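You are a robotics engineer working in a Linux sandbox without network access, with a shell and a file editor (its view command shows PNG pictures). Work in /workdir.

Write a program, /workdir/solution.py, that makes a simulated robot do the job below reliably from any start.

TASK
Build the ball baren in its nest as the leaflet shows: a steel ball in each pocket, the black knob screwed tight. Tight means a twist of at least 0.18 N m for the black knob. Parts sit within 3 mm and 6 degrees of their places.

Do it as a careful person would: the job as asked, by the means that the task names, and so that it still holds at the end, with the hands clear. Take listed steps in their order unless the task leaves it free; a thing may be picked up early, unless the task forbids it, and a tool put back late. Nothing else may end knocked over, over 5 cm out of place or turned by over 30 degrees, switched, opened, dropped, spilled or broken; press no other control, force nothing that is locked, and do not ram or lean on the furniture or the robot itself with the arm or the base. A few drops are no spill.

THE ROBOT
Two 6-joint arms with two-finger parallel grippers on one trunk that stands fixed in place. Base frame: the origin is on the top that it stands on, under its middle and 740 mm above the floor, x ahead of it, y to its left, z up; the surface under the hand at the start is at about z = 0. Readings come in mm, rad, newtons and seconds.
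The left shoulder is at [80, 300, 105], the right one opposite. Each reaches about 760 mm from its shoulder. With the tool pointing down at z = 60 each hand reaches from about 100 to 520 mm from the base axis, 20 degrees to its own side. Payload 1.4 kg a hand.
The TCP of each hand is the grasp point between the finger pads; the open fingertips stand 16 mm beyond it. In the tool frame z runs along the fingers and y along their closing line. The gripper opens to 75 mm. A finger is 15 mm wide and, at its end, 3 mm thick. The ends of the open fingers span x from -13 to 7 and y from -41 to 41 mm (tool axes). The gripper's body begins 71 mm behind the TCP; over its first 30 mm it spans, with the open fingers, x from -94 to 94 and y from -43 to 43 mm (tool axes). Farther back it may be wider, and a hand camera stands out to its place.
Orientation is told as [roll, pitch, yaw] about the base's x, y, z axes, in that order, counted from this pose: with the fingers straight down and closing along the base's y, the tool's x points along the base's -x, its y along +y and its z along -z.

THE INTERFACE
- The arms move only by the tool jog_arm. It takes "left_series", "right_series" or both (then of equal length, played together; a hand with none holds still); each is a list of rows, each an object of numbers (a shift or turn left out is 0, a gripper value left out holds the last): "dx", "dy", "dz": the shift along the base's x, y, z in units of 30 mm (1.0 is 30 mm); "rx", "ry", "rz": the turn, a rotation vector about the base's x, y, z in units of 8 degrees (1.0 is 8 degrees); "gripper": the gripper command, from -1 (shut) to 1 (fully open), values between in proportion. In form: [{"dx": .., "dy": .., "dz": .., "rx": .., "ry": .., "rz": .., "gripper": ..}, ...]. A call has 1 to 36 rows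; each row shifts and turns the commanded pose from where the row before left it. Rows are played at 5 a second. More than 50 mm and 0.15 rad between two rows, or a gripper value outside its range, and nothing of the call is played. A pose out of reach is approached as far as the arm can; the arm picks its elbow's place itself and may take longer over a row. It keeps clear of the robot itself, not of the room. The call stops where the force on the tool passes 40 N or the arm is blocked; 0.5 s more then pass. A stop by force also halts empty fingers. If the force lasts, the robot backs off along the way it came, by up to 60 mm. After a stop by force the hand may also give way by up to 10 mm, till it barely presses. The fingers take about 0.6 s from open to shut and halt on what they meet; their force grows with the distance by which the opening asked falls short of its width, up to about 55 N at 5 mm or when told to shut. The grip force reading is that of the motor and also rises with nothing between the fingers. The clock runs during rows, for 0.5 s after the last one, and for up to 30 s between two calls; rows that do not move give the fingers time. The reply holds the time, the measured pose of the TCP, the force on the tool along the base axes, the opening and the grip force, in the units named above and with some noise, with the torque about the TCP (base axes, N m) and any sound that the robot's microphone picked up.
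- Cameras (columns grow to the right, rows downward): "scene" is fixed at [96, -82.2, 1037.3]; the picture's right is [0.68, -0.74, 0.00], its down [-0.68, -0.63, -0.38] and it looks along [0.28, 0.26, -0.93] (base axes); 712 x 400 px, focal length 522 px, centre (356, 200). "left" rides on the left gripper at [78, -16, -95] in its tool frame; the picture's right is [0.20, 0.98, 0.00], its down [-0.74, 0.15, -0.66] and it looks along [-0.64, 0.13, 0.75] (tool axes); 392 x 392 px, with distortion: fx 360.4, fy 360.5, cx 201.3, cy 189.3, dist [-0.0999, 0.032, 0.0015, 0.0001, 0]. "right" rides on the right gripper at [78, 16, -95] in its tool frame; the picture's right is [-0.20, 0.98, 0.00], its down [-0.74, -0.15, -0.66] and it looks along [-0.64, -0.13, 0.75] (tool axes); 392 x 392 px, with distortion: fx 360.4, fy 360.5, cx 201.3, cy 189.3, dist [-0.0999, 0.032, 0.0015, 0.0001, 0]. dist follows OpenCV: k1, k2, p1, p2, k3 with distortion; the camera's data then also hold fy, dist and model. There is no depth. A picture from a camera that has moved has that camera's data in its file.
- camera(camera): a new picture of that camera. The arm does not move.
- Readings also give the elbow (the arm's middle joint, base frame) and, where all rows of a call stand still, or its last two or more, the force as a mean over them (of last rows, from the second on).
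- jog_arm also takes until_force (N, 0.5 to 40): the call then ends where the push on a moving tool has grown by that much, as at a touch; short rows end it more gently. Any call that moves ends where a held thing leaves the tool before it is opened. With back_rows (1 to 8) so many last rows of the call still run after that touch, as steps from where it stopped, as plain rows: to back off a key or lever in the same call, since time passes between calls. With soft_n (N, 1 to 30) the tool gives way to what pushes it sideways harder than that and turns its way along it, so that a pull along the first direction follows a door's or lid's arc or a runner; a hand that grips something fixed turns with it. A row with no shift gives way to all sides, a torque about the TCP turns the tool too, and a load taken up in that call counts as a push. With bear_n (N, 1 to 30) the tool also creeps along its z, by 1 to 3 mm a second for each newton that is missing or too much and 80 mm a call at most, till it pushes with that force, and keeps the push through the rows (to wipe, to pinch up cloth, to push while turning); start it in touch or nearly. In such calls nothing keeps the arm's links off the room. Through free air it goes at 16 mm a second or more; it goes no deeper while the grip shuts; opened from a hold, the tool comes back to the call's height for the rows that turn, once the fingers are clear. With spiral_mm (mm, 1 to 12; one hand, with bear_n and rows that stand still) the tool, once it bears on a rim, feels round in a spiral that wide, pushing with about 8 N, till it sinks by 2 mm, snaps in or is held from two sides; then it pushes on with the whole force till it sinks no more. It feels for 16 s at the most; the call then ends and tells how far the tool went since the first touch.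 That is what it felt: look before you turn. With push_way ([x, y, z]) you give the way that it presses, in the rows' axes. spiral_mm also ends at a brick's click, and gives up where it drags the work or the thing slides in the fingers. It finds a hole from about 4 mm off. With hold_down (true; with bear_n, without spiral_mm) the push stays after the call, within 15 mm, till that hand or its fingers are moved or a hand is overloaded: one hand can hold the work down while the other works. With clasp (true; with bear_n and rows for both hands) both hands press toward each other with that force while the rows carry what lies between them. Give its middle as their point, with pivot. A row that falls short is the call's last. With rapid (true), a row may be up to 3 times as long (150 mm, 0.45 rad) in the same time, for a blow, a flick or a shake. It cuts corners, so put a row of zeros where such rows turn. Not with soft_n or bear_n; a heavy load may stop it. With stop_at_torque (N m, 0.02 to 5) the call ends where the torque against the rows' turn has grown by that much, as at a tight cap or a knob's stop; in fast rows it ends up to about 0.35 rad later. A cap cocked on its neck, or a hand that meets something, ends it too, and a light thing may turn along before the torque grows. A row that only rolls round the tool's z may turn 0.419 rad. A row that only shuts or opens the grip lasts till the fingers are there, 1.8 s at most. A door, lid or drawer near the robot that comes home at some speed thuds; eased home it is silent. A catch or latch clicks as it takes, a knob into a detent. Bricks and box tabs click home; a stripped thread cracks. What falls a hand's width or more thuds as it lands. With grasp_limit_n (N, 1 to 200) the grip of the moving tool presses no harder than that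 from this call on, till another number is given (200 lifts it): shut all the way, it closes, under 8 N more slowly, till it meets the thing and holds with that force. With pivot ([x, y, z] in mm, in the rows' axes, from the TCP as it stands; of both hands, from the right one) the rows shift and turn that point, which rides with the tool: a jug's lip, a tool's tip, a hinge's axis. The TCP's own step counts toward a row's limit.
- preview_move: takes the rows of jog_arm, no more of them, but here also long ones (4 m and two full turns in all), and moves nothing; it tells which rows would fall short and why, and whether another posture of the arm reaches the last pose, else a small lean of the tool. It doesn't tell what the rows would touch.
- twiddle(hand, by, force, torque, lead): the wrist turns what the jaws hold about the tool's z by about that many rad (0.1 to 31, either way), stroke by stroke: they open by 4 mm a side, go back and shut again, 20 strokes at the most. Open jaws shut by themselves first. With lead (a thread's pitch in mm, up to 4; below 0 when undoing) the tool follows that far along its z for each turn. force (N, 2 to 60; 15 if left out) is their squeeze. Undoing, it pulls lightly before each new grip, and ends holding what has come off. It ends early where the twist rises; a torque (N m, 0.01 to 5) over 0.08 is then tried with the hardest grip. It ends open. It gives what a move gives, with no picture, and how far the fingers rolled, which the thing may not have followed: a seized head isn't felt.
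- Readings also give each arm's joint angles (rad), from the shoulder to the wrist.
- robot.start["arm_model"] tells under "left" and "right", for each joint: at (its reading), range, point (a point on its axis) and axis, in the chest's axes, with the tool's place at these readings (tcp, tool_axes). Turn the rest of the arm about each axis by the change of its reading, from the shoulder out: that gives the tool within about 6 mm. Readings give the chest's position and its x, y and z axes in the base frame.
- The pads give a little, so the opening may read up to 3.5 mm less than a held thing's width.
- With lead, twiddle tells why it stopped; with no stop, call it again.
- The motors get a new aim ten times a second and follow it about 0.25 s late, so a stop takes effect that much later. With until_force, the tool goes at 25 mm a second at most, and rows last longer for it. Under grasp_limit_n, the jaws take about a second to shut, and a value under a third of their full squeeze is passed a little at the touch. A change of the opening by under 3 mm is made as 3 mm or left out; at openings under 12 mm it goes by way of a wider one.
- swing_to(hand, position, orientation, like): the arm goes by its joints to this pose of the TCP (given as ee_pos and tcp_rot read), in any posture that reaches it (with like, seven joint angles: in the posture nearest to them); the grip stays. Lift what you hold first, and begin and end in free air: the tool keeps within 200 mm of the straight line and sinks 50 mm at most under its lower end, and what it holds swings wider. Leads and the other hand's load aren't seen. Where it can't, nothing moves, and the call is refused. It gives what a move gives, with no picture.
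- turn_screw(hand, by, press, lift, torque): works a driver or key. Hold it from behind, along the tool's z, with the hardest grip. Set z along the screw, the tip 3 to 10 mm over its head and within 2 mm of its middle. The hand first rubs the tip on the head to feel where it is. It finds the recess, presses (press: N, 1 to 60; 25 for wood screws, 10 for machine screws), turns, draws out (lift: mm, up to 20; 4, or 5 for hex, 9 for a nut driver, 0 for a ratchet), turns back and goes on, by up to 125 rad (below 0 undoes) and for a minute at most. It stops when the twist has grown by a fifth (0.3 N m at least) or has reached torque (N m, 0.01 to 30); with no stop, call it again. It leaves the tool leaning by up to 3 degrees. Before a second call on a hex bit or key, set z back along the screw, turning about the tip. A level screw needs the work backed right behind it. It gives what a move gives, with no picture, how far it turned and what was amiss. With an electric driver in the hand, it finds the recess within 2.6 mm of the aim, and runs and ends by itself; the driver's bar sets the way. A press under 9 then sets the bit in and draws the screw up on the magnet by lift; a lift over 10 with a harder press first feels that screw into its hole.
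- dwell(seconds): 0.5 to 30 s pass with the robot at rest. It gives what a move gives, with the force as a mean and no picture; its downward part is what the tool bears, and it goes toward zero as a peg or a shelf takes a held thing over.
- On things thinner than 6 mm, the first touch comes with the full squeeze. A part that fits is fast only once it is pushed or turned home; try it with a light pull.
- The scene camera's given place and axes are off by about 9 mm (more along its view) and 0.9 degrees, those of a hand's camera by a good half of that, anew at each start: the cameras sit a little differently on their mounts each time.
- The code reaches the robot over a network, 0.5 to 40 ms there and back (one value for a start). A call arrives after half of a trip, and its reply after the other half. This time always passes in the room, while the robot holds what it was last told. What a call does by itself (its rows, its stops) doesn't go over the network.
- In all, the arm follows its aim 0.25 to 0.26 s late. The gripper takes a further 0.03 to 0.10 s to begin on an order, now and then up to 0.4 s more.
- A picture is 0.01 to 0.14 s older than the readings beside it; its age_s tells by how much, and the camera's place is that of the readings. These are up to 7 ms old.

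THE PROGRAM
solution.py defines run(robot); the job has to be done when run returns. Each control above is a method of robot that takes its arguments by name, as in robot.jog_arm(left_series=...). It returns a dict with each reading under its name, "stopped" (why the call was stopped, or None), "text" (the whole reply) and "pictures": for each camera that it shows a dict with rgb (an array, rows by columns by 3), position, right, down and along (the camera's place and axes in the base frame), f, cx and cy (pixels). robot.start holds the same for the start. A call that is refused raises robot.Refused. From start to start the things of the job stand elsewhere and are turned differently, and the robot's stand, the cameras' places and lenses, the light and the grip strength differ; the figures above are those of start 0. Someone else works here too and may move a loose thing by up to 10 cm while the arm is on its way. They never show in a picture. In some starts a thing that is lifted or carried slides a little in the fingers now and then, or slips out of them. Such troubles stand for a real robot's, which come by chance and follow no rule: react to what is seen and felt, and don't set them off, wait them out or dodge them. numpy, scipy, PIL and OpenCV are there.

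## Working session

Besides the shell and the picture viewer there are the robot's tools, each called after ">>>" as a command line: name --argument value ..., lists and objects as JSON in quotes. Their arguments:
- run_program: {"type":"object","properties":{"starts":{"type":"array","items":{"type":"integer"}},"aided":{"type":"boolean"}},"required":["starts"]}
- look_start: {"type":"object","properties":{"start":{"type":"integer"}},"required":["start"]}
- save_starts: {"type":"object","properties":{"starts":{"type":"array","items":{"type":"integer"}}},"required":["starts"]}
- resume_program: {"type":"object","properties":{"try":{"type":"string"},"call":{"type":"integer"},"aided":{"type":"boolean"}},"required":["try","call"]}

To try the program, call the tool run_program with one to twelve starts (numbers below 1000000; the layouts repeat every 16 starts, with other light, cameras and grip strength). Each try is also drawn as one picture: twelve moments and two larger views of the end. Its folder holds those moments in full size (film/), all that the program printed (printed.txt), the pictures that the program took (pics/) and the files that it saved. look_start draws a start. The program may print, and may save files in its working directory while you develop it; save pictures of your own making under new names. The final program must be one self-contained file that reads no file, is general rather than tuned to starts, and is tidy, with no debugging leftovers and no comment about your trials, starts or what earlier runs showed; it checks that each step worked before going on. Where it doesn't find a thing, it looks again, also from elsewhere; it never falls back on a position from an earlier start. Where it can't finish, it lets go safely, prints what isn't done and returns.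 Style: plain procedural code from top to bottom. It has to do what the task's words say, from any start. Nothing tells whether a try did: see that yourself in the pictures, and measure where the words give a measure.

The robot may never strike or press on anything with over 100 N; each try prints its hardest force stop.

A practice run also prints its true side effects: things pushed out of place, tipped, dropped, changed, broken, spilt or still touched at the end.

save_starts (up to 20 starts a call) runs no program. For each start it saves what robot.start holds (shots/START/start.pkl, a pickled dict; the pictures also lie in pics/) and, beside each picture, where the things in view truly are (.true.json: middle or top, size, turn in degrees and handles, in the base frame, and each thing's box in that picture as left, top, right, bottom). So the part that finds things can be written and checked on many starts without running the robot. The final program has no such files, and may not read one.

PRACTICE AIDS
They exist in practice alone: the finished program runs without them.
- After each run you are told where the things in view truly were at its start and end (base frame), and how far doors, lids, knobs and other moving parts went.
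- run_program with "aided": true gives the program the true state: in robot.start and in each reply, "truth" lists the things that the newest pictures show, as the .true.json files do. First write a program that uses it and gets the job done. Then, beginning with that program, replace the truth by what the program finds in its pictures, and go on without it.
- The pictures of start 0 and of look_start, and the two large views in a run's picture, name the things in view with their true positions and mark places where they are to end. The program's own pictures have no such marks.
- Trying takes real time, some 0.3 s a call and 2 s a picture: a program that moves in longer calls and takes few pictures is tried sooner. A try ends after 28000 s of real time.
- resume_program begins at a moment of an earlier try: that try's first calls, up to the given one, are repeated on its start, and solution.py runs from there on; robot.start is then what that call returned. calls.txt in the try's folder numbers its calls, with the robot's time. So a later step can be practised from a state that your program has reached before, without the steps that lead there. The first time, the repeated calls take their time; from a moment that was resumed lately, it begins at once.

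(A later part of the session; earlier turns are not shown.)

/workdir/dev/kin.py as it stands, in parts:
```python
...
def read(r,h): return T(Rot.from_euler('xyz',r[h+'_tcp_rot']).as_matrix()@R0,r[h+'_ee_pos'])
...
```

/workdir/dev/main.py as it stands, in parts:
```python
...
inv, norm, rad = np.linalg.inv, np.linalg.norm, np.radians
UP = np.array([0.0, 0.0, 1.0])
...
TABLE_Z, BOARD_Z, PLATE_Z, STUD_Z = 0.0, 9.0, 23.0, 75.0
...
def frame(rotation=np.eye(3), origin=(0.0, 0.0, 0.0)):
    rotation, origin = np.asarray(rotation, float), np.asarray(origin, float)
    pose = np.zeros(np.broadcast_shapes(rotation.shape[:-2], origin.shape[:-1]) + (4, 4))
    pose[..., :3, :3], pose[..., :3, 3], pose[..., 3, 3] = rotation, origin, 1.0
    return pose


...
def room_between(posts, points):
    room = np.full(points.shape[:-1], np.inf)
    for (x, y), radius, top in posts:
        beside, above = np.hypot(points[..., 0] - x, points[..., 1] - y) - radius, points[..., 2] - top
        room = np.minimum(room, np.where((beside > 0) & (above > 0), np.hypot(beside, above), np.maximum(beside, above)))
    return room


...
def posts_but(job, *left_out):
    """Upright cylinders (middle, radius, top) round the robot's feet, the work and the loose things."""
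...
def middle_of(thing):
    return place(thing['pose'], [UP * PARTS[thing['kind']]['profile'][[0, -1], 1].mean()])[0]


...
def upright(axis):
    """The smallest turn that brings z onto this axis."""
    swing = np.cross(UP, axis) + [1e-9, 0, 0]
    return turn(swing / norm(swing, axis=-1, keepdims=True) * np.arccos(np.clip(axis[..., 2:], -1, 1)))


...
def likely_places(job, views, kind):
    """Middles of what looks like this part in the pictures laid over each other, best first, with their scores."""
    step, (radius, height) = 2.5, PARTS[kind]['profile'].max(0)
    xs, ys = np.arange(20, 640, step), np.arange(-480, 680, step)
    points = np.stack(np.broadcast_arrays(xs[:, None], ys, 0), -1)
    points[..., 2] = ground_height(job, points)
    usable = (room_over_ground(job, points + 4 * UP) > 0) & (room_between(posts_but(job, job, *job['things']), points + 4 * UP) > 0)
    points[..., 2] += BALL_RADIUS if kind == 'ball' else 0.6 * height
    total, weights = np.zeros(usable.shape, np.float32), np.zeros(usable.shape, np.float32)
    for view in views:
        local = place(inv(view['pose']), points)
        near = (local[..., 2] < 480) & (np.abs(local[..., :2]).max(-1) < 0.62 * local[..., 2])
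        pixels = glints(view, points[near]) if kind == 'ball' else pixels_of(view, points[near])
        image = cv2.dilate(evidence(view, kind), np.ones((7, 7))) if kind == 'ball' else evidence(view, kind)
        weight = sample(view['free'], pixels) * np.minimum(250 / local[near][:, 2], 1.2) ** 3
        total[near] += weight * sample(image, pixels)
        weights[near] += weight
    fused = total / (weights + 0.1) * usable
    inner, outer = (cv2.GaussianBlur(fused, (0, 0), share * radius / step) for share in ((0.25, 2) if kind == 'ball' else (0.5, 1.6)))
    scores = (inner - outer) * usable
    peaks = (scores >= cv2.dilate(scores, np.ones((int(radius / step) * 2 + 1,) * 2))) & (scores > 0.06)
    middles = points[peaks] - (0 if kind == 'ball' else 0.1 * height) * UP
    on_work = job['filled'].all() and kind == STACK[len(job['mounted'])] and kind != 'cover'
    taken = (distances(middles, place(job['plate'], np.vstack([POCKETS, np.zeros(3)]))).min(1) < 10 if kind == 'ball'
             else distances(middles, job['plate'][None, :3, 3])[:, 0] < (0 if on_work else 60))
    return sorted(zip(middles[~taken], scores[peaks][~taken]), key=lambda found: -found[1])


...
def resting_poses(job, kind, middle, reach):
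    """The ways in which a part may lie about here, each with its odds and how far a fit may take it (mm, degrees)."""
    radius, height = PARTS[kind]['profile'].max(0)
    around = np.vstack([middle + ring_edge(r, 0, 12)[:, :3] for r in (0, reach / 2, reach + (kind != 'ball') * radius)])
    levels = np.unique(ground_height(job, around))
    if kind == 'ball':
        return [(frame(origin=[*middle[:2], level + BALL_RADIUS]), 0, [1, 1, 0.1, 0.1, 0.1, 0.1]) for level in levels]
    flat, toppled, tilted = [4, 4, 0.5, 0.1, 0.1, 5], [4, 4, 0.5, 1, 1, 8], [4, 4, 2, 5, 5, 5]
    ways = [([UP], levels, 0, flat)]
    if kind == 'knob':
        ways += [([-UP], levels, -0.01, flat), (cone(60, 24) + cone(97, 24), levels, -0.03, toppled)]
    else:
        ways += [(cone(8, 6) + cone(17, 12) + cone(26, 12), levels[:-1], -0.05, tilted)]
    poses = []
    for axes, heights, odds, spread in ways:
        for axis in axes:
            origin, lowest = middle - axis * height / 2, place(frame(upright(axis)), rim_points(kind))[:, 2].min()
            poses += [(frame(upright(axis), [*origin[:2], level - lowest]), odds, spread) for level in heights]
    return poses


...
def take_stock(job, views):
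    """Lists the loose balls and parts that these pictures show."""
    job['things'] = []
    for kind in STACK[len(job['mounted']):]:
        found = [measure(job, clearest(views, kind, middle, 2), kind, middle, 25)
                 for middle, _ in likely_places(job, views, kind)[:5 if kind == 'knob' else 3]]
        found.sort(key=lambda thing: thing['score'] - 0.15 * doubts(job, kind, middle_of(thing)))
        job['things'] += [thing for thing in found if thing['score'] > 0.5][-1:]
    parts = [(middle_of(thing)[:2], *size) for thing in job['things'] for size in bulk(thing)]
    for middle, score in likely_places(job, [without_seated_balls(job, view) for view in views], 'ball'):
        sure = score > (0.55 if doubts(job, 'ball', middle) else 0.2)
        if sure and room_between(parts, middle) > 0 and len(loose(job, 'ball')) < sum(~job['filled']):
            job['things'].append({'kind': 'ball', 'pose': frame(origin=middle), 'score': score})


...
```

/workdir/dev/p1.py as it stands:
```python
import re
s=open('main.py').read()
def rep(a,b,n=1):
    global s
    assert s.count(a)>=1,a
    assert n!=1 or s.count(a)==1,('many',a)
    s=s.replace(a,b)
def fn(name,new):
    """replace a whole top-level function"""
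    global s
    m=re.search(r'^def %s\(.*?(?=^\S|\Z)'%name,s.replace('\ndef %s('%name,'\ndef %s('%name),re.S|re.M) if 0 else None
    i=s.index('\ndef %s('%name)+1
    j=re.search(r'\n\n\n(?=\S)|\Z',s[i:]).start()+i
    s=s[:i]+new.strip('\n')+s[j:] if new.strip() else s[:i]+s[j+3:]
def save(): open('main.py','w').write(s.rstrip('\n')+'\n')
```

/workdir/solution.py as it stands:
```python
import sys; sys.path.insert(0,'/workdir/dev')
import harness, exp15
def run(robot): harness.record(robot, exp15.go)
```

```bash
cd /workdir; grep -v -E " dab |sight_knob| stroke |plan_hold" runs/031_start16/log.txt | cut -c1-200 | head -120
```

```text
228 examine left True disc [443 200  17] t0 s1.09 err [ 1.1 -0.5  1. ] t0
232 grasp disc [-0.4  0.  21.8] w22.4
mark dropped_disc 239
289 take_stock disc [287  65  27] t13 s0.88; ring [439 460   5] t0 s1.18; cover [ 450 -116   27] t0 s0.96; collar [217 -43   4] t0 s1.17; knob [159 136  16] t180 s1.27
289 look_again ['disc', 'ring', 'cover', 'collar', 'knob']
295 examine left True disc [286  64  27] t13 s0.95 err [-0.8  0.   0.9] t13
303 grasp disc [ 5.2  0.  22.8] w22.9
306 measure_grip disc [-1.7 -0.   1.1] [-0.4 -0.1  0. ]
311 measure_grip disc [0. 0. 0.] [0. 0. 0.]
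315 find_hole disc left True
318 slide_on disc True
320 find_on_stud disc [350  92  36] t0 s0.89 [-0.6  0.1 28.8] err [0.4 0.1 0.8] t0
mark disc 320
323 examine left True ring [435 457  12] t10 s1.08 err [5.5 2.3 1.9] t11
330 grasp ring [ 0.1 -0.  16.7] w45.0
mark dropped_ring 340
388 take_stock ring [344 128  37] t0 s1.20; cover [ 449 -116   27] t0 s0.97; collar [218 -42   4] t0 s1.23; knob [158 136  16] t180 s1.17
388 look_again ['ring', 'cover', 'collar', 'knob']
394 examine left True ring [345 129  37] t0 s1.02 err [1.6 0.1 0.9] t1
402 grasp ring [-0.4  0.  18.5] w44.7
405 measure_grip ring [-2.6  0.2  1.7] [-1.1 -0.2 -0.2]
411 measure_grip ring [ 0.7 -0.2 -1. ] [ 0.5  0.  -0. ]
421 find_hole ring left True
425 slide_on ring True
427 find_on_stud ring [352  91  37] t0 s1.13 [ 0.7 -1.  31.6] err [ 0.7  0.  -0.4] t0
mark ring 427
431 examine right True cover [ 451 -116   27] t0 s0.92 err [ 0.9  0.5 -0.5] t0
439 grasp cover [10.6 -0.  43.1] w39.0
mark dropped_cover 447
498 take_stock collar [218 -42   4] t0 s1.19; knob [158 137  16] t180 s1.25
498 look_again ['collar', 'knob']
500 find_on_stud None None 
549 take_stock cover [350  21  41] t19 s0.66; collar [216 -45   4] t0 s1.17; knob [159 136  16] t180 s1.26
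549 look_again ['cover', 'collar', 'knob']
555 examine left True cover [351  24  44] t20 s0.80 err [ 1.2  0.  -0. ] t20
562 settle 1.7
563 grasp cover [ 9.6 -0.1 45. ] w38.5
566 measure_grip cover [ 0.2 -0.1 -0.9] [0.1 0.4 0. ]
572 measure_grip cover [ 0.6 -0.2  0.4] [0.4 0.9 0. ]
575 find_hole cover left True
578 slide_on cover True
580 find_on_stud cover [351  92  41] t1 s0.90 [-0.4 -0.6 22.5] err [-0.5 -0.6 -0. ] t0
mark cover 580
583 examine left True collar [218 -44   4] t0 s1.25 err [ 0.2 -0.1  0.1] t0
588 grasp collar [ 0.9 -0.  17.7] w22.1
mark dropped_collar 598
646 take_stock collar [384  85  47] t0 s0.80; knob [159 136  16] t180 s1.18
646 look_again ['collar', 'knob']
652 examine left True collar [381  89  52] t30 s0.89 err [ 11.3  -4.7 -12.4] t0
658 settle 2.5
659 grasp collar [ 3.2 -0.1 16.1] w22.6
663 measure_grip collar [ -0.7   0.3 -12.3] [ 0.2 31.   0.2]
667 settle 4.1
670 set_aside left collar [282 193  19] t37 s0.00
672 examine left True collar [271 197  13] t0 s1.07 err [-3.  -2.1  0.2] t0
678 settle 2.1
679 grasp collar [-1.9 -0.1 17.6] w21.6
682 measure_grip collar [-1.7 -0.  -0.2] [0.8 0.6 0. ]
688 settle 2.5
690 measure_grip collar [-0.9  0.1  1.1] [-0.8 -0.9 -0. ]
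695 find_hole collar left True
698 slide_on collar True
700 find_on_stud collar [352  92  65] t0 s0.87 [ 0.1  0.9 60.5] err [1.1 0.9 0.5] t0
mark collar 700
707 play ['left hand out of reach, approached as far as the arm can']
713 examine left True knob [160 136  16] t180 s0.93 err [-0.1 -7.  -0.4] t180
720 grasp knob [-13.9  -0.1  -6.4] w42.6
725 play stopped in row 3 (left hand): the force on the tool changed by as much as w
mark dropped_knob 728
778 take_stock knob [350 127  59] t180 s1.08
778 look_again ['knob']
786 examine left True knob [350 130  59] t180 s1.13 err [ 1.6  1.9 -3.1] t179
791 settle 3.1
793 grasp knob None w56.7
799 examine left False knob [350 130  59] t180 s1.13 err [ 1.6  1.9 -3.1] t179
801 find_on_stud None None 
851 take_stock knob [350 128  59] t180 s1.08
851 look_again ['knob']
859 examine left False knob [350 128  59] t180 s1.08 err [ 1.   4.7 -3.3] t179
861 find_on_stud None None 
909 take_stock knob [ 52 -11  22] t97 s0.91
909 look_again ['knob']
969 examine left False knob [ 52 -11  22] t97 s0.91 err [-298.5 -135.2  -40.1] t179
971 find_on_stud None None 
1021 take_stock knob [350 127  59] t180 s1.20
1021 look_again ['knob']
1029 examine left False knob [350 127  59] t180 s1.20 err [-0.9  3.  -3.2] t179
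1031 find_on_stud None None 
1081 take_stock knob [349 128  59] t180 s1.09
1081 look_again ['knob']
1089 examine left False knob [349 128  59] t180 s1.09 err [-0.2  5.2 -3.2] t179
1091 find_on_stud None None 
1139 take_stock knob [ 52 -29  22] t97 s0.85
1139 look_again ['knob']
1222 find_on_stud None None 
1271 take_stock knob [350 127  59] t180 s1.21
1271 look_again ['knob']
1279 examine left False knob [350 127  59] t180 s1.21 err [-1.5  3.2 -3.2] t179
1281 find_on_stud None None 
1331 take_stock knob [109 376  19] t60 s0.55
1331 look_again ['knob']
1342 examine left False knob [109 376  19] t60 s0.55 err [-239.3  252.2  -43.3] t179
1344 find_on_stud None None 
1392 take_stock knob [46 -1 22] t97 s0.59
1392 look_again ['knob']
1452 examine left False knob [46 -1 22] t97 s0.59 err [-307.2 -124.8  -40.1] t179
1454 find_on_stud None None 
1504 take_stock knob [ 19 -37  22] t97 s0.65
1504 look_again ['knob']
1587 find_on_stud None None 
1636 take_stock knob [110 375  19] t60 s0.55
1636 look_again ['knob']
1679 find_on_stud None None 
```

```bash
cd /workdir/dev; cat > e.py <<'E'
exec(open('p1.py').read())
rep('''            poses += [(frame(upright(axis), [*origin[:2], level - lowest]), odds, spread) for level in heights]
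''','''            poses += [(frame(upright(axis), [*origin[:2], level - lowest]), odds, tilted if level > PLATE_Z else spread)
                      for level in heights]
''')
rep('''        job['things'] += [thing for thing in found if thing['score'] > 0.5][-1:]
''','''        job['things'] += [thing for thing in found if thing['score'] > 0.5 and norm(middle_of(thing)[:2]) > 80][-1:]
''')
rep("& (room_between(posts_but(job, job, *job['things']), points + 4 * UP) > 0)","& (norm(points[..., :2], axis=-1) > 80)\n    usable &= room_between(posts_but(job, job, *job['things']), points + 4 * UP) > 0")
save()
E
python e.py; cp ../solution.py stub.py; cp main.py ../solution.py; python -m pyflakes main.py 2>/dev/null
```

```text
(no output)
```

>>> run_program --starts '[33,36]'

```text
start 33: the program ran to its end; ended at 990 s after 625 calls; force stops 0; side effects: none; picture: runs/032_start33/film.png
truly, at the start (base frame, mm): steel ball middle [218.0, 153.0, 17.0], turned -54.0 degrees; steel ball middle [174.0, 159.0, 8.0], turned -88.0 degrees; steel ball middle [202.0, 246.0, 17.0], turned -178.0 degrees; steel ball middle [240.0, 259.0, 17.0], turned -90.0 degrees; steel ball middle [403.0, 255.0, 17.0], turned -77.0 degrees; steel ball middle [326.0, 306.0, 17.0], turned 152.0 degrees; steel ball middle [318.0, 266.0, 17.0], turned -73.0 degrees; steel ball middle [293.0, 352.0, 8.0], turned 15.0 degrees; white thrust disc middle [373.0, 118.0, 16.0], turned 88.0 degrees; red cushion ring middle [470.0, 279.0, 12.0], turned 78.0 degrees; beech cover middle [399.0, -222.0, 28.0], turned 94.0 degrees; brass collar middle [167.0, 16.0, 4.0], turned -179.0 degrees; black knob middle [294.0, -151.0, 25.0], turned -90.0 degrees; yellow t-shirt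 middle [422.0, -497.0, 35.0], its own corners (two of the hem, then the upper outer ends) [[345.0, -504.0, 5.0], [417.0, -495.0, 6.0], [473.0, -598.0, 5.0], [368.0, -422.0, 5.0]], the middle of its top edge [508.0, -521.0, 9.0], 21% lying open; washing tub middle [420.0, -510.0, 43.0], turned -90.0 degrees; baren work board middle [325.0, -10.0, 10.0], turned -90.0 degrees
truly, at the end (base frame, mm): steel ball middle [275.0, 10.0, 20.0], turned -137.0 degrees; steel ball middle [265.0, -13.0, 20.0], turned 158.0 degrees; white thrust disc middle [298.0, -13.0, 35.0], turned 64.0 degrees; red cushion ring middle [298.0, -14.0, 37.0], turned 5.0 degrees; beech cover middle [297.0, -13.0, 41.0], turned 122.0 degrees; brass collar middle [298.0, -13.0, 64.0], turned -162.0 degrees; black knob middle [298.0, -13.0, 83.0], turned -101.0 degrees; yellow t-shirt middle [422.0, -497.0, 35.0], its own corners (two of the hem, then the upper outer ends) [[345.0, -504.0, 5.0], [417.0, -495.0, 6.0], [473.0, -598.0, 5.0], [368.0, -422.0, 5.0]], the middle of its top edge [508.0, -521.0, 9.0], 21% lying open; washing tub middle [420.0, -510.0, 43.0], turned -90.0 degrees; ball plate middle [298.0, -13.0, 44.0], turned -89.0 degrees; baren work board middle [323.0, -12.0, 10.0], turned -88.0 degrees
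The ball baren is built and its knob is tight.

start 36: the program ran to its end; ended at 929 s after 529 calls; force stops 0; side effects: none; picture: runs/032_start36/film.png
truly, at the start (base frame, mm): steel ball middle [222.0, 234.0, 8.0], turned -19.0 degrees; steel ball middle [193.0, 190.0, 8.0], turned 36.0 degrees; steel ball middle [224.0, 311.0, 8.0], turned -79.0 degrees; steel ball middle [274.0, 352.0, 17.0], turned -135.0 degrees; steel ball middle [395.0, 460.0, 8.0], turned 122.0 degrees; steel ball middle [342.0, 263.0, 17.0], turned -90.0 degrees; steel ball middle [376.0, 361.0, 17.0], turned 44.0 degrees; steel ball middle [388.0, 423.0, 17.0], turned 49.0 degrees; white thrust disc middle [454.0, 230.0, 16.0], turned 45.0 degrees; red cushion ring middle [439.0, 358.0, 14.0], turned -90.0 degrees; beech cover middle [458.0, -103.0, 28.0], turned 70.0 degrees; brass collar middle [268.0, -45.0, 13.0], turned 149.0 degrees; black knob middle [241.0, 65.0, 25.0], turned 98.0 degrees; yellow t-shirt middle [472.0, -397.0, 35.0], its own corners (two of the hem, then the upper outer ends) [[395.0, -404.0, 5.0], [467.0, -395.0, 6.0], [523.0, -498.0, 5.0], [418.0, -322.0, 5.0]], the middle of its top edge [558.0, -421.0, 9.0], 21% lying open; washing tub middle [470.0, -410.0, 43.0], turned -90.0 degrees; ball plate middle [350.0, 90.0, 44.0], turned -90.0 degrees
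truly, at the end (base frame, mm): beech cover middle [351.0, 89.0, 41.0], turned 88.0 degrees; brass collar middle [351.0, 90.0, 64.0], turned 162.0 degrees; black knob middle [351.0, 90.0, 83.0], turned 174.0 degrees; yellow t-shirt middle [472.0, -397.0, 35.0], its own corners (two of the hem, then the upper outer ends) [[395.0, -404.0, 5.0], [467.0, -395.0, 6.0], [523.0, -498.0, 5.0], [418.0, -322.0, 5.0]], the middle of its top edge [558.0, -421.0, 9.0], 21% lying open; washing tub middle [470.0, -410.0, 43.0], turned -90.0 degrees; ball plate middle [351.0, 90.0, 44.0], turned -92.0 degrees; baren work board middle [375.0, 90.0, 10.0], turned -90.0 degrees
The ball baren is built and its knob is tight.
```

```bash
cd /workdir; ls; cmp solution.py dev/main.py && echo same; wc -l solution.py; ls runs | tail -8; ls dev
```

```text
dev
pics
runs
shots
solution.py
start0
same
1795 solution.py
027_start5
027_start7
028_start2
029_start2
030_start2
031_start16
032_start33
032_start36
__pycache__
cal.pkl
data.py
devlog.py
e.py
exp1.py
exp10.py
exp11.py
exp12.py
exp13.py
exp14.py
exp15.py
exp2.py
exp3.py
exp4.py
exp5.py
exp6.py
exp7.py
exp8.py
exp9.py
fake.py
harness.py
kin.py
main.py
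main_027.py
mont.py
p1.py
resume.txt
stub.py
t1.py
t10.py
t11.py
t12.py
t13.py
t14.py
t15.py
t16.py
t17.py
t18.py
t19.py
t2.py
t20.py
t21.py
t22.py
t23.py
t24.py
t25.py
t26.py
t27.py
t28.py
t29.py
t3.py
t30.py
t31.py
t32.py
t33.py
t34.py
t35.py
t36.py
t37.py
t38.py
t39.py
t4.py
t40.py
t41.py
t42.py
t43.py
t44.py
t45.py
t46.py
t47.py
t48.py
t49.py
t5.py
t6.py
t7.py
t8.py
t9.py
vis.py
```

```bash
cd /workdir; sed -n 1,620p solution.py
```

```text
"""Builds the ball baren: eight balls, thrust disc, cushion ring, cover, collar, knob."""
import cv2
import numpy as np
from scipy.optimize import least_squares
from scipy.spatial.transform import Rotation

inv, norm, rad = np.linalg.inv, np.linalg.norm, np.radians
UP = np.array([0.0, 0.0, 1.0])
POINTING_DOWN = np.diag([-1.0, 1.0, -1.0])
TABLE_Z, BOARD_Z, PLATE_Z, STUD_Z = 0.0, 9.0, 23.0, 75.0
POCKET_CIRCLE, BALL_RADIUS = 33.0, 8.0
TIP = 16.0
FINGERTIPS = np.array([-0.5, 0.0, TIP])


class Trouble(Exception):
    """A step that could not be done."""


# ---------------------------------------------------------------- geometry

def turn(vector):
    """Rotation matrices of rotation vectors."""
    vector = np.asarray(vector, float)
    return Rotation.from_rotvec(vector.reshape(-1, 3)).as_matrix().reshape(vector.shape + (3,))


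def turn_vector(matrix):
    return Rotation.from_matrix(matrix.reshape(-1, 3, 3)).as_rotvec().reshape(matrix.shape[:-1])


def frame(rotation=np.eye(3), origin=(0.0, 0.0, 0.0)):
    rotation, origin = np.asarray(rotation, float), np.asarray(origin, float)
    pose = np.zeros(np.broadcast_shapes(rotation.shape[:-2], origin.shape[:-1]) + (4, 4))
    pose[..., :3, :3], pose[..., :3, 3], pose[..., 3, 3] = rotation, origin, 1.0
    return pose


def nudge(six):
    """The pose of a shift (mm) and a rotation vector (degrees)."""
    six = np.asarray(six, float)
    return frame(turn(rad(six[..., 3:])), six[..., :3])


def shifted(pose, shift):
    return frame(origin=shift) @ pose


def place(pose, points):
    return np.asarray(points, float) @ np.swapaxes(pose[..., :3, :3], -1, -2) + pose[..., None, :3, 3]


def unit(vector):
    return vector / (norm(vector, axis=-1, keepdims=True) + 1e-12)


def attitude(yaw, lean, roll=0.0):
    """Tool axes: heading yaw, fingers leaning away from the camera by lean (all in degrees)."""
    angles = np.stack(np.broadcast_arrays(yaw, roll, -np.asarray(lean)), -1).astype(float)
    matrix = Rotation.from_euler('ZXY', angles.reshape(-1, 3), degrees=True).as_matrix()
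    return matrix.reshape(angles.shape + (3,)) @ POINTING_DOWN


def yaw_of(poses):
    return np.degrees(np.arctan2(-poses[..., 0, 1], poses[..., 1, 1]))


def grid(*axes):
    return [a.ravel().astype(float) for a in np.meshgrid(*axes, indexing='ij')]


# ---------------------------------------------------------------- arm model

JOINTS = [0, 1, 3, 4, 5, 6]
OFFSETS, SAG, FOOT, MOUNT = slice(0, 6), slice(6, 12), slice(12, 18), slice(18, 24)
ERROR_SPREAD = np.array([0.7, 0.7, 1, 3, 2, 4, 0.01, 0.7, 0.7, 1.5, 1.5, 0.01,
                         12, 4, 1.5, 0.5, 0.7, 0.5, 6, 6, 9, 0.5, 0.5, 0.5])


def tool_reading(reply, name):
    rotation = Rotation.from_euler('xyz', reply[name + '_tcp_rot']).as_matrix()
    return frame(rotation @ POINTING_DOWN, reply[name + '_ee_pos'])


def camera_reading(picture):
    axes = np.array([picture['right'], picture['down'], picture['along']]).T
    return frame(Rotation.from_matrix(axes).as_matrix(), picture['position'])


def make_arm(start, name):
    model, chest = start['arm_model'][name], np.array(start['chest position'])
    axes = Rotation.from_matrix(np.array(model['tool_axes']).T).as_matrix()
    return {'name': name, 'side': 1 if name == 'left' else -1,
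            'at': np.array(model['at'])[JOINTS], 'range': np.array(model['range'])[JOINTS],
            'points': np.array(model['point'])[JOINTS] + chest, 'axes': unit(np.array(model['axis'])[JOINTS]),
            'tool': frame(axes, np.array(model['tcp']) + chest),
            'mount': inv(tool_reading(start, name)) @ camera_reading(start['pictures'][name]),
            'lens': {k: v for k, v in start['pictures'][name].items() if k != 'rgb'},
            'errors': np.zeros(24), 'plate_views': [], 'finger_view': None, 'opening': 75.0, 'load': None, 'parked': True}


def chain(arm, joints):
    """Tool poses of the ideal arm, with its joints' points and axes."""
    pose, points, axes = frame(origin=np.zeros(joints.shape[:-1] + (3,))), [], []
    for i, (point, axis) in enumerate(zip(arm['points'], arm['axes'])):
        points.append(pose[..., :3, :3] @ point + pose[..., :3, 3])
        axes.append(pose[..., :3, :3] @ axis)
        rotation = turn((joints[..., i] - arm['at'][i])[..., None] * axis)
        pose = pose @ frame(rotation, point - rotation @ point)
    return pose @ arm['tool'], np.stack(points, -2), np.stack(axes, -2)


def true_chain(arm, joints, errors=None):
    """The same for the real arm, whose joints are offset and sag under the hand's weight."""
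    errors = arm['errors'] if errors is None else errors
    pose, points, axes = chain(arm, joints)
    levers = (np.cross(place(pose, [[-40, 0, -130]]) - points, -UP) * axes).sum(-1) / 300
    pose, points, axes = chain(arm, joints + rad(errors[OFFSETS] + errors[SAG] * levers))
    foot = frame(origin=arm['points'][0]) @ nudge(errors[FOOT]) @ frame(origin=-arm['points'][0])
    return foot @ pose, points, axes


def foot_of(arm):
    """Where the arm's first axis meets the table."""
    return (arm['points'][0] + arm['errors'][FOOT][:3]) * [1, 1, 0]


def reach_to(arm, point):
    return norm(np.asarray(point)[..., :2] - foot_of(arm)[:2], axis=-1)


def bearing(arm, point):
    away = np.asarray(point)[..., :2] - foot_of(arm)[:2]
    return np.degrees(np.arctan2(away[..., 1], away[..., 0]))


def solve(arm, goals, joints=None, margin=0.04):
    """Joint readings for true tool poses, and how far each pose is missed (mm plus degrees)."""
    low, high = arm['range'][:, 0] + margin, arm['range'][:, 1] - margin
    if joints is None:
        heading = rad(bearing(arm, goals[..., :3, 3]))
        roll = (rad(yaw_of(goals)) - heading + np.pi) % (2 * np.pi) - np.pi
        joints = np.zeros(goals.shape[:-2] + (6,)) + arm['at']
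        joints[..., 0], joints[..., 3] = heading * np.sign(arm['axes'][0][2]), 1.2
        joints[..., 5] = roll * np.sign(arm['axes'][5][2])
    for _ in range(25):
        joints = np.clip(joints, low, high)
        pose, points, axes = true_chain(arm, joints)
        miss = np.concatenate([goals[..., :3, 3] - pose[..., :3, 3],
                               40 * turn_vector(goals[..., :3, :3] @ np.swapaxes(pose[..., :3, :3], -1, -2))], -1)
        slopes = np.concatenate([np.cross(axes, pose[..., None, :3, 3] - points), 40 * axes], -1)
        for _ in range(2):
            step = np.linalg.solve(slopes @ np.swapaxes(slopes, -1, -2) + 4 * np.eye(6), slopes @ miss[..., None])[..., 0]
            blocked = ((joints <= low) & (step < 0)) | ((joints >= high) & (step > 0))
            slopes = slopes * ~blocked[..., None]
        if np.abs(step).max() < 1e-4:
            break
        joints = joints + step * np.minimum(1, 0.4 / (np.abs(step).max(-1, keepdims=True) + 1e-9))
    return np.clip(joints, low, high), norm(miss[..., :3], axis=-1) + np.degrees(norm(miss[..., 3:], axis=-1) / 40)


def joints_now(job, arm):
    return np.array(job['reply'][arm['name'] + '_joint angles'])[JOINTS]


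def correction(arm, joints, errors=None):
    """What turns a pose that is read at these joints into the true one."""
    return true_chain(arm, joints, errors)[0] @ inv(chain(arm, joints)[0])


def tool_now(job, arm):
    return correction(arm, joints_now(job, arm)) @ tool_reading(job['reply'], arm['name'])


def width_now(job, arm):
    return job['reply'][arm['name'] + '_grip_width']


def push_now(job, arm):
    return job['reply'][arm['name'] + '_force'][2]


def camera_mount(arm):
    return arm['mount'] @ nudge(arm['errors'][MOUNT])


# ---------------------------------------------------------------- motion

def rows_between(poses, size=1.0):
    """The rows that lead through these poses, each step split as far as a row's limits demand."""
    shifts = np.diff(poses[:, :3, 3], axis=0) / 30
    turns = np.degrees(turn_vector(poses[1:, :3, :3] @ np.swapaxes(poses[:-1, :3, :3], -1, -2))) / 8
    counts = (1 + np.maximum(norm(shifts, axis=1) / 1.6, norm(turns, axis=1) / 1.05) / size).astype(int)
    steps = np.repeat(np.hstack([shifts, turns]) / counts[:, None], counts, axis=0)
    return [dict(zip(('dx', 'dy', 'dz', 'rx', 'ry', 'rz'), map(float, step))) for step in steps]


def play(job, arm, rows, **options):
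    """Plays rows in as many calls as they need; tells why the arm stopped, if it did."""
    for first in range(0, len(rows), 36):
        job['reply'] = job['robot'].jog_arm(**{arm['name'] + '_series': rows[first:first + 36]}, **options)
        if job['reply']['stopped']:
            break
    return job['reply']['stopped']


def legs(arm, stations, stride):
    """Joint readings along a way through the stations; the height changes evenly on each leg."""
    way = [stations[:1]]
    for a, b in zip(stations[:-1], stations[1:]):
        ends = true_chain(arm, np.array([a, b]))[0]
        length = norm(ends[1, :3, 3] - ends[0, :3, 3])
        angle = max(norm(turn_vector(ends[1, :3, :3] @ ends[0, :3, :3].T)), np.abs(b - a).max())
        count = int(np.ceil(max(length / stride, angle / min(0.11, stride / 150), 1)))
        share = np.arange(1, count + 1)[:, None] / count
        joints = a + share * (b - a)
        goals = true_chain(arm, joints)[0]
        line = ends[0, :3, 3] + share * (ends[1, :3, 3] - ends[0, :3, 3])
        straight = slice(0, 3) if norm(ends[1, :2, 3] - ends[0, :2, 3]) < 80 else slice(2, 3)
        goals[:, straight, 3] = line[:, straight]
        way.append(solve(arm, goals, joints, margin=0.02)[0])
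    return np.concatenate(way)


def follow(job, arm, way, rest=2, **options):
    poses = chain(arm, way)[0]
    poses[0] = tool_reading(job['reply'], arm['name'])
    return play(job, arm, rows_between(poses) + [{}] * rest, **options)


def move(job, arm, goal, stride=10.0, rest=2, **options):
    """A short straight move to a true tool pose."""
    here = joints_now(job, arm)
    way = legs(arm, np.array([here, solve(arm, goal, here, margin=0.02)[0]]), stride)
    return follow(job, arm, way, rest, **options)


def with_still_wrist(job, arm, point, shift):
    """The tool pose that shifts a point of the tool a little, by the first three joints alone where they can do it."""
    now, (pose, points, axes) = tool_now(job, arm), true_chain(arm, joints_now(job, arm))
    steps = np.linalg.solve(np.cross(axes[:3], place(pose, [point]) - points[:3]).T, shift)
    rotation = turn(steps @ axes[:3] * (np.abs(steps).max() < 0.012 * norm(shift))) @ now[:3, :3]
    return frame(rotation, place(now, [point])[0] + shift - rotation @ point)


def settle(job, arm, goal, tolerance=0.6, tries=5, point=FINGERTIPS):
    """Corrects for the soft joints till a point of the tool is at its goal; returns the miss that is left."""
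    start, asked = place(tool_now(job, arm), [point])[0], np.zeros(3)
    for attempt in range(tries + 1):
        now = tool_now(job, arm)
        spot = place(now, [point])[0]
        miss = place(goal, [point])[0] - spot
        askew = np.degrees(norm(turn_vector(goal[:3, :3] @ now[:3, :3].T)))
        blocked = norm(start + asked - spot) > 6
        if (norm(miss) < tolerance and askew < 2) or blocked or attempt == tries:
            return norm(miss)
        coarse = askew > 1.5 or norm(miss) > 6
        move(job, arm, goal if coarse else with_still_wrist(job, arm, point, miss), stride=3, rest=1, until_force=14)
        asked += miss


def rise(job, arm, height):
    """Goes straight up till the fingertips are at this height, leaning the hand as far as its reach demands."""
    for _ in range(3):
        now = tool_now(job, arm)
        tips = place(now, [FINGERTIPS])[0]
        if tips[2] > height - 4:
            return
        tips[2] = height
        hinge = unit(np.cross(tips - foot_of(arm), UP))
        rotations = turn(np.multiply.outer(rad(np.arange(0, 30, 2.0)), hinge)) @ now[:3, :3]
        goals = frame(rotations, tips - rotations @ FINGERTIPS)
        move(job, arm, goals[np.argmax(solve(arm, goals, np.tile(joints_now(job, arm), (len(goals), 1)))[1] < 0.5)], 6)


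def set_opening(job, arm, width):
    if abs(width - arm['opening']) > 0.5:
        arm['opening'], arm['load'] = width, None
        play(job, arm, [{'gripper': float(np.clip(width / 37.5 - 1, -1, 1))}])


# ---------------------------------------------------------------- cameras and edges

def project(lens, points):
    depth = np.maximum(points[..., 2], 1e-3)
    x, y = np.clip(points[..., 0] / depth, -1.5, 1.5), np.clip(points[..., 1] / depth, -1.5, 1.5)
    k1, k2, p1, p2 = lens.get('dist', np.zeros(5))[:4]
    r2 = x * x + y * y
    scale = 1 + k1 * r2 + k2 * r2 * r2
    return np.stack([lens['f'] * (x * scale + 2 * p1 * x * y + p2 * (r2 + 2 * x * x)) + lens['cx'],
                     lens.get('fy', lens['f']) * (y * scale + p1 * (r2 + 2 * y * y) + 2 * p2 * x * y) + lens['cy']], -1)


def rays(lens, pixels):
    matrix = np.array([[lens['f'], 0, lens['cx']], [0, lens.get('fy', lens['f']), lens['cy']], [0, 0, 1.0]])
    flat = cv2.undistortPoints(np.array(pixels, float).reshape(-1, 1, 2), matrix, np.array(lens.get('dist', np.zeros(5))))
    return unit(np.c_[flat[:, 0], np.ones(len(flat))])


def pixels_of(view, points):
    return project(view['lens'], place(inv(view['pose']), points))


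def on_level(view, pixels, height):
    """Where the pixels' rays meet the level plane at this height."""
    ways = rays(view['lens'], pixels) @ view['pose'][:3, :3].T
    eye = view['pose'][:3, 3]
    return eye + ways * ((height - eye[2]) / np.minimum(ways[:, 2], -1e-3))[:, None]


def sample(image, pixels):
    """The image's values at these pixels, 0 outside it."""
    flat = np.asarray(pixels, np.float32).reshape(-1, 2)
    padded = np.vstack([flat, np.zeros((-len(flat) % 512, 2), np.float32)]).reshape(-1, 512, 2)
    values = cv2.remap(image, padded, None, cv2.INTER_LINEAR, borderMode=cv2.BORDER_CONSTANT)
    return values.reshape((-1,) + image.shape[2:])[:len(flat)].reshape(np.shape(pixels)[:-1] + image.shape[2:])


def make_view(rgb, lens, pose):
    image = cv2.GaussianBlur(rgb.astype(np.float32), (0, 0), 0.8) + 12
    smooth = np.log(cv2.GaussianBlur(image, (0, 0), 1.0))
    gx, gy = (cv2.Sobel(smooth, cv2.CV_32F, *order) / 8 for order in ((1, 0), (0, 1)))
    xx, yy, xy = (gx * gx).sum(2), (gy * gy).sum(2), (gx * gy).sum(2)
    grain = cv2.GaussianBlur(np.dstack([xx - yy, 2 * xy]) / (xx + yy + 0.02 ** 2)[..., None], (0, 0), 1.0)
    free = np.zeros(rgb.shape[:2], np.float32)
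    free[2:-2, 2:-2] = 1
    return {'rgb': rgb, 'image': image, 'grain': grain, 'free': free, 'lens': lens, 'pose': pose}


def look(job, arm):
    """A picture from this hand, with its true pose and the fingers masked out."""
    picture = job['robot'].camera(camera=arm['name'])['pictures'][arm['name']]
    view = make_view(picture['rgb'], arm['lens'], None)
    view.update(arm=arm, joints=joints_now(job, arm), reading=camera_reading(picture), width=width_now(job, arm))
    return posed(arm, view)


def posed(arm, view):
    view['tool'] = correction(arm, view['joints']) @ view['reading'] @ inv(arm['mount'])
    view['pose'] = view['tool'] @ camera_mount(arm)
    mask_fingers(view, arm)
    return view


def ring_edge(radius, height, count=32, middle=(0.0, 0.0)):
    """Edge points: rows of a place and the edge's direction there."""
    angle = (np.arange(count) + 0.5) * 2 * np.pi / count
    cos, sin, zero = np.cos(angle), np.sin(angle), np.zeros(count)
    return np.c_[middle[0] + radius * cos, middle[1] + radius * sin, zero + height, -sin, cos, zero]


def line_edge(a, b, count):
    a, b = np.array(a, float), np.array(b, float)
    share = (np.arange(count)[:, None] + 1) / (count + 1)
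    return np.c_[a + share * (b - a), np.tile(unit(b - a), (count, 1))]


def polygon_edge(sides, apothem, height, count):
    angle = (np.arange(sides + 1) + 0.5) * 2 * np.pi / sides
    corners = np.c_[np.cos(angle), np.sin(angle), 0 * angle] * apothem / np.cos(np.pi / sides) + height * UP
    return np.vstack([line_edge(a, b, count) for a, b in zip(corners[:-1], corners[1:])])


def edge_pixels(view, pose, edges):
    """Pixels of a posed model's edge points, and the edges' normals in the picture."""
    to_camera = inv(view['pose']) @ pose
    pixels = project(view['lens'], place(to_camera, edges[:, :3]))
    along = unit(project(view['lens'], place(to_camera, edges[:, :3] + 0.1 * edges[:, 3:])) - pixels)
    return pixels, np.stack([along[..., 1], -along[..., 0]], -1)


def nearest_edges(view, pixels, normals, reach):
    """How far along each normal the picture has an edge, and how much that edge counts."""
    steps = np.arange(-reach - 1, reach + 1.01, 0.5)
    line = pixels[:, None] + steps[None, :, None] * normals[:, None]
    across = np.c_[-normals[:, 1], normals[:, 0]][:, None]
    profile = sum(sample(view['image'], line + k * across) for k in (-1, 0, 1)) / 3
    slope = norm(profile[:, 2:] - profile[:, :-2], axis=2) / (profile.mean((1, 2))[:, None] + 1)
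    peaks = (slope[:, 1:-1] >= slope[:, :-2]) & (slope[:, 1:-1] > slope[:, 2:]) & (sample(view['free'], line[:, 2:-2]) > 0.9)
    merit = np.minimum(slope[:, 1:-1], 0.15) * peaks * np.exp(-0.5 * (steps[2:-2] / (0.8 * reach)) ** 2)
    best, rows = merit.argmax(1) + 1, np.arange(len(pixels))
    before, peak, after = slope[rows, best - 1], slope[rows, best], slope[rows, best + 1]
    offset = steps[best + 1] + 0.25 * (before - after) / np.minimum(before - 2 * peak + after, -1e-6)
    found = (merit.max(1) > 0.01) & (sample(view['free'], pixels) > 0.9)
    return np.where(found, offset, 0), found * np.minimum(peak / 0.08, 1)


def fit_edges(view, pose, edges_at, spread, reaches=(6, 4, 3, 2, 2, 1.5)):
    """Moves a model onto the picture's edges, held to its pose by spread (mm, degrees).

    Returns the pose and the share of the model's open edge points that the picture confirms."""
    def moved(six):
        return frame(turn(rad(six[..., 3:])) @ pose[:3, :3], pose[:3, 3] + six[..., :3])

    six, hold = np.zeros(6), np.diag(1 / np.square(np.asarray(spread, float)))
    for reach in reaches:
        edges = edges_at(moved(six))
        if len(edges) < 8:
            return pose, 0.0
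        pixels, normals = edge_pixels(view, moved(six), edges)
        offsets, weights = nearest_edges(view, pixels, normals, reach)
        tried = pixels_of(view, place(moved(six + 0.01 * np.eye(6)), edges[:, :3]))
        slopes, step = ((tried - pixels) * normals).sum(-1).T / 0.01, np.zeros(6)
        for _ in range(5):
            weighted = slopes.T * weights / (1 + ((offsets - slopes @ step) / (0.25 * reach)) ** 2)
            step = np.linalg.solve(weighted @ slopes + hold, weighted @ offsets - hold @ six)
        six = six + step
    in_sight = (sample(view['free'], pixels) > 0.9).sum()
    confirmed = (weights * (np.abs(offsets - slopes @ step) < 0.8)).sum()
    return moved(six), confirmed / max(in_sight, 0.4 * len(edges))


def slide_search(view, poses, edges, reach):
    """Slides each of the model's poses across the picture; returns the best match and its score."""
    border = reach + 200
    grain = np.pad(view['grain'] * view['free'][..., None], ((border, border), (border, border), (0, 0)))
    best = (-np.inf, None, None)
    for pose in poses:
        pixels, normals = edge_pixels(view, pose, edges)
        wanted = np.c_[normals[:, 0] ** 2 - normals[:, 1] ** 2, 2 * normals[:, 0] * normals[:, 1]].astype(np.float32)
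        spots = np.clip(np.round(pixels), -199, np.array(view['free'].shape[::-1]) + 198).astype(int) + border
        score = sum(grain[y - reach:y + reach + 1, x - reach:x + reach + 1] @ w for (x, y), w in zip(spots, wanted))
        if score.max() > best[0]:
            best = (score.max(), pose, np.array(np.unravel_index(score.argmax(), score.shape)[::-1]) - reach)
    score, pose, shift = best
    local = inv(view['pose']) @ pose
    swing = np.cross(unit(local[:3, 3]), rays(view['lens'], project(view['lens'], local[:3, 3]) + shift)[0])
    return view['pose'] @ frame(turn(swing)) @ local, score / len(edges)


def nearer_and_farther(view, pose, factors):
    eye = view['pose'][:3, 3]
    return [frame(pose[:3, :3], eye + factor * (pose[:3, 3] - eye)) for factor in factors]


# ---------------------------------------------------------------- fingers

# Corners of a finger in tool axes, y counted outward from its pad: the outer edge from base to tip,
# then across the tip and up the sloping side.
FINGER_OUTLINE = np.array([[5.31, 24.73, -53.0], [5.81, 15.64, -32.0], [5.65, 7.63, -12.53], [5.64, 2.68, 15.14],
                           [5.04, 0.02, 14.63], [-5.86, -0.08, 14.24], [-23.79, 0.33, -5.88], [-49.8, 2.33, -34.0]])


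def finger_points(points, side, width):
    return np.asarray(points, float) * [1, side, 1] + [0, side * width / 2, 0]


def finger_edges(width):
    corners = [finger_points(FINGER_OUTLINE, side, width) for side in (-1, 1)]
    return np.vstack([line_edge(c[i], c[i + 1], count) for c in corners for i, count in enumerate((10, 10, 20, 2, 8, 12, 12))])


def mask_fingers(view, arm):
    base = [[6, 27, -75], [6, 0, -75], [-85, 2, -75]]
    hidden = np.zeros(view['free'].shape, np.uint8)
    to_camera = inv(camera_mount(arm))
    for side in (-1, 1):
        corners = finger_points(np.vstack([FINGER_OUTLINE, base]), side, view['width'])
        for piece in ([2, 3, 4, 5], [0, 1, 2, 4, 5, 6, 7, 8, 9, 10]):
            pixels = project(arm['lens'], place(to_camera, corners[piece]))
            cv2.fillConvexPoly(hidden, cv2.convexHull(np.round(pixels).astype(np.int32)), 1)
    hidden[-45:] = 1
    view['free'][2:-2, 2:-2] = cv2.dilate(hidden, np.ones((5, 5), np.uint8))[2:-2, 2:-2] == 0


# ---------------------------------------------------------------- room to move

def hand_points(arm, width):
    """Points on the surface of the hand, in tool axes."""
    points = []
    for rise in (0, 3, 6, 9, 13, 17, 22, 30, 40, 50, 60, 72, 87):
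        front, back = 5.5 + 0.03 * rise, -5.5 - min(rise, 0.9 * rise + 2)
        thick = np.interp(rise, [0, 27, 69, 87], [2.5, 7, 22.5, 26])
        for x in np.linspace(back, front, 3 + rise // 8):
            points += [finger_points([x, y, TIP - rise], side, width) for y in (0, thick) for side in (-1, 1)]
    points += [[x, y, -71] for x in (-94, -60, -25, 10) for y in (-45, 0, 45)]
    points += [[-94, y, z] for y in (-45, 45) for z in (-100, -170, -250)]
    points += [arm['mount'][:3, 3] + 18 * np.array(way) for way in
               ([0, 0, 1.2], [1, 1, 0.5], [1, -1, 0.5], [-1, 1, 0.5], [-1, -1, 0.5], [1, 0, -1])]
    return np.array(points, float)


def room_over_ground(job, points):
    """Distance of each point from the table, the board, the leaflet behind it and the tub and wall to its right."""
    height = points[..., 2]
    if job['plate'] is None:
        return height - TABLE_Z
    local = (points - job['plate'][:3, 3]) @ job['board']
    return np.minimum.reduce([height - TABLE_Z, np.maximum(off_board(job, points), height - BOARD_Z),
                              0.8 * (185 - local[..., 0]) + 0.58 * height, np.maximum(local[..., 1] + 365, height - 120),
                              local[..., 1] + 620])


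def off_board(job, points):
    local = (points - job['plate'][:3, 3]) @ job['board']
    return np.maximum(np.abs(local[..., 0] - 25) - 140, np.abs(local[..., 1]) - 340)


def room_between(posts, points):
    room = np.full(points.shape[:-1], np.inf)
    for (x, y), radius, top in posts:
        beside, above = np.hypot(points[..., 0] - x, points[..., 1] - y) - radius, points[..., 2] - top
        room = np.minimum(room, np.where((beside > 0) & (above > 0), np.hypot(beside, above), np.maximum(beside, above)))
    return room


def room_around(job, points, posts):
    return np.minimum(room_over_ground(job, points), room_between(posts, points))


def posts_but(job, *left_out):
    """Upright cylinders (middle, radius, top) round the robot's feet, the work and the loose things."""
    posts = [((0, 0), 50, 600)]
    for foot in (foot_of(arm)[:2] for arm in job['arms']):
        posts += [(foot, 47, 200)] + [(foot + [0, y], 36, 3) for y in (-64, 64)]
    if job['plate'] is not None and not any(item is job for item in left_out):
        posts += [(job['plate'][:2, 3], radius, top) for radius, top in job['stack']]
    for thing in job['things']:
        if not any(thing is item for item in left_out):
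            posts += [(middle_of(thing)[:2], radius, top) for radius, top in bulk(thing)]
    return posts


def middle_of(thing):
    return place(thing['pose'], [UP * PARTS[thing['kind']]['profile'][[0, -1], 1].mean()])[0]


def bulk(thing):
    """Radii and tops of upright cylinders round a thing's middle that enclose it."""
    profile = PARTS[thing['kind']]['profile']
    rims = [place(thing['pose'], ring_edge(radius, height, 12)[:, :3]) for radius, height in profile]
    return [(norm(rim[:, :2] - middle_of(thing)[:2], axis=1).max(), rim[:, 2].max()) for rim in rims[1:]]


def crowding(arm, poses):
    """How far the hand comes into the space round its arm's foot where it may meet the arm (mm)."""
    return np.maximum(100 - reach_to(arm, place(poses, hand_points(arm, 40))).min(-1), 0)


def outward(arm, poses):
    return unit((poses[..., :3, 3] - foot_of(arm)) * [1, 1, 0])


def clear_way(job, arm, goal, load, spare):
    """The stations of the lowest way to a true tool pose that keeps the hand and its load clear."""
    here, there = joints_now(job, arm), solve(arm, goal)[0]
    ends = true_chain(arm, np.array([here, there]))[0]
    points, posts = np.vstack([hand_points(arm, width_now(job, arm)), np.reshape(load, (-1, 3))]), posts_but(job)
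    need = min(spare, room_around(job, place(ends, points), posts).min() - 1)
    lowest, best = ends[:, 2, 3].min(), None
    for height in np.arange(lowest, max(lowest + 1, 200), 15):
        lifts = np.maximum(height - ends[:, 2, 3], 0)
        aside = np.minimum(crowding(arm, ends), lifts)[:, None] * outward(arm, ends)
        over = solve(arm, shifted(ends, aside + lifts[:, None] * UP), np.array([here, there]))[0]
        stations = np.array([here, *over[lifts > 1], there])
        room = room_around(job, place(true_chain(arm, legs(arm, stations, 10))[0], points), posts)
        worst = min(room.min() - need, room[len(room) // 2].min() - spare if len(room) > 12 else 0)
        if best is None or worst > best[0]:
            best = (worst, stations)
        if worst >= 0:
            break
    return best[1]


def travel(job, arm, goal, load=()):
    """Goes to a true tool pose, once more with more room if it fell short; tells whether it is there."""
    for other in job['arms']:
        if other is not arm and not other['parked']:
            park(job, other)
    arm['parked'] = False
    for spare in (10.0, 30.0):
        follow(job, arm, legs(arm, clear_way(job, arm, goal, load, spare), 30))
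        if norm(tool_now(job, arm)[:3, 3] - goal[:3, 3]) < 15:
            return True
    return False


def allowed(job, arm, pose, lift):
    """Whether the robot lets the hand come down from lift (mm) to this pose, where that is close to its body."""
    if not crowding(arm, pose) and norm(place(pose, hand_points(arm, 40))[:, :2], axis=1).min() > 90:
        return True
    pose = shifted(pose, -3 * outward(arm, pose))
    stations = [shifted(pose, lift * UP + 60 * outward(arm, pose)), shifted(pose, lift * UP), pose]
    poses = chain(arm, legs(arm, np.vstack([joints_now(job, arm), solve(arm, np.array(stations))[0]]), 60))[0]
    poses = np.array([tool_reading(job['reply'], arm['name']), *poses[-1:0:-3][::-1]])
    return 'short' not in job['robot'].preview_move(**{arm['name'] + '_series': rows_between(poses, 4)[:36]})['text']


def cheapest(job, arm, poses, costs, lift=0):
    """The index of the cheapest of these tool poses that the robot allows, or None."""
    return next((i for i in np.argsort(costs)[:40] if np.isfinite(costs[i]) and allowed(job, arm, poses[i], lift)), None)


def ready_fingers(job, arm, width):
    """Sets an empty hand's opening, higher up if there is no room for that here."""
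    points = np.vstack([hand_points(arm, between) for between in np.linspace(width_now(job, arm), width, 6)])
    if abs(width - arm['opening']) > 0.5 and room_around(job, place(tool_now(job, arm), points), posts_but(job)).min() < 8:
        rise(job, arm, STUD_Z + 12)
    set_opening(job, arm, width)


def outlook(arm, heading, reach, height, lean):
    spot = foot_of(arm) + [reach * np.cos(rad(heading)), reach * np.sin(rad(heading)), height]
    return frame(attitude(heading, lean), spot)


def park(job, arm):
    travel(job, arm, outlook(arm, 25 * arm['side'], 190, 165, 5))
    arm['parked'] = True


# ---------------------------------------------------------------- the plate, and calibration on it

POCKETS = POCKET_CIRCLE * np.array([[np.cos(a), np.sin(a), 0] for a in np.arange(8) * np.pi / 4])
PLATE_EDGES = np.vstack([polygon_edge(8, 50, 0, 14)] + [ring_edge(9.85, 0, 20, p) for p in POCKETS])


def fit_plate(view, guess, reach, turns=(0,), depths=(1,)):
    poses = [pose for angle in turns for pose in nearer_and_farther(view, guess @ nudge([0, 0, 0, 0, 0, angle]), depths)]
    pose = slide_search(view, poses, PLATE_EDGES[::2], reach)[0]
```

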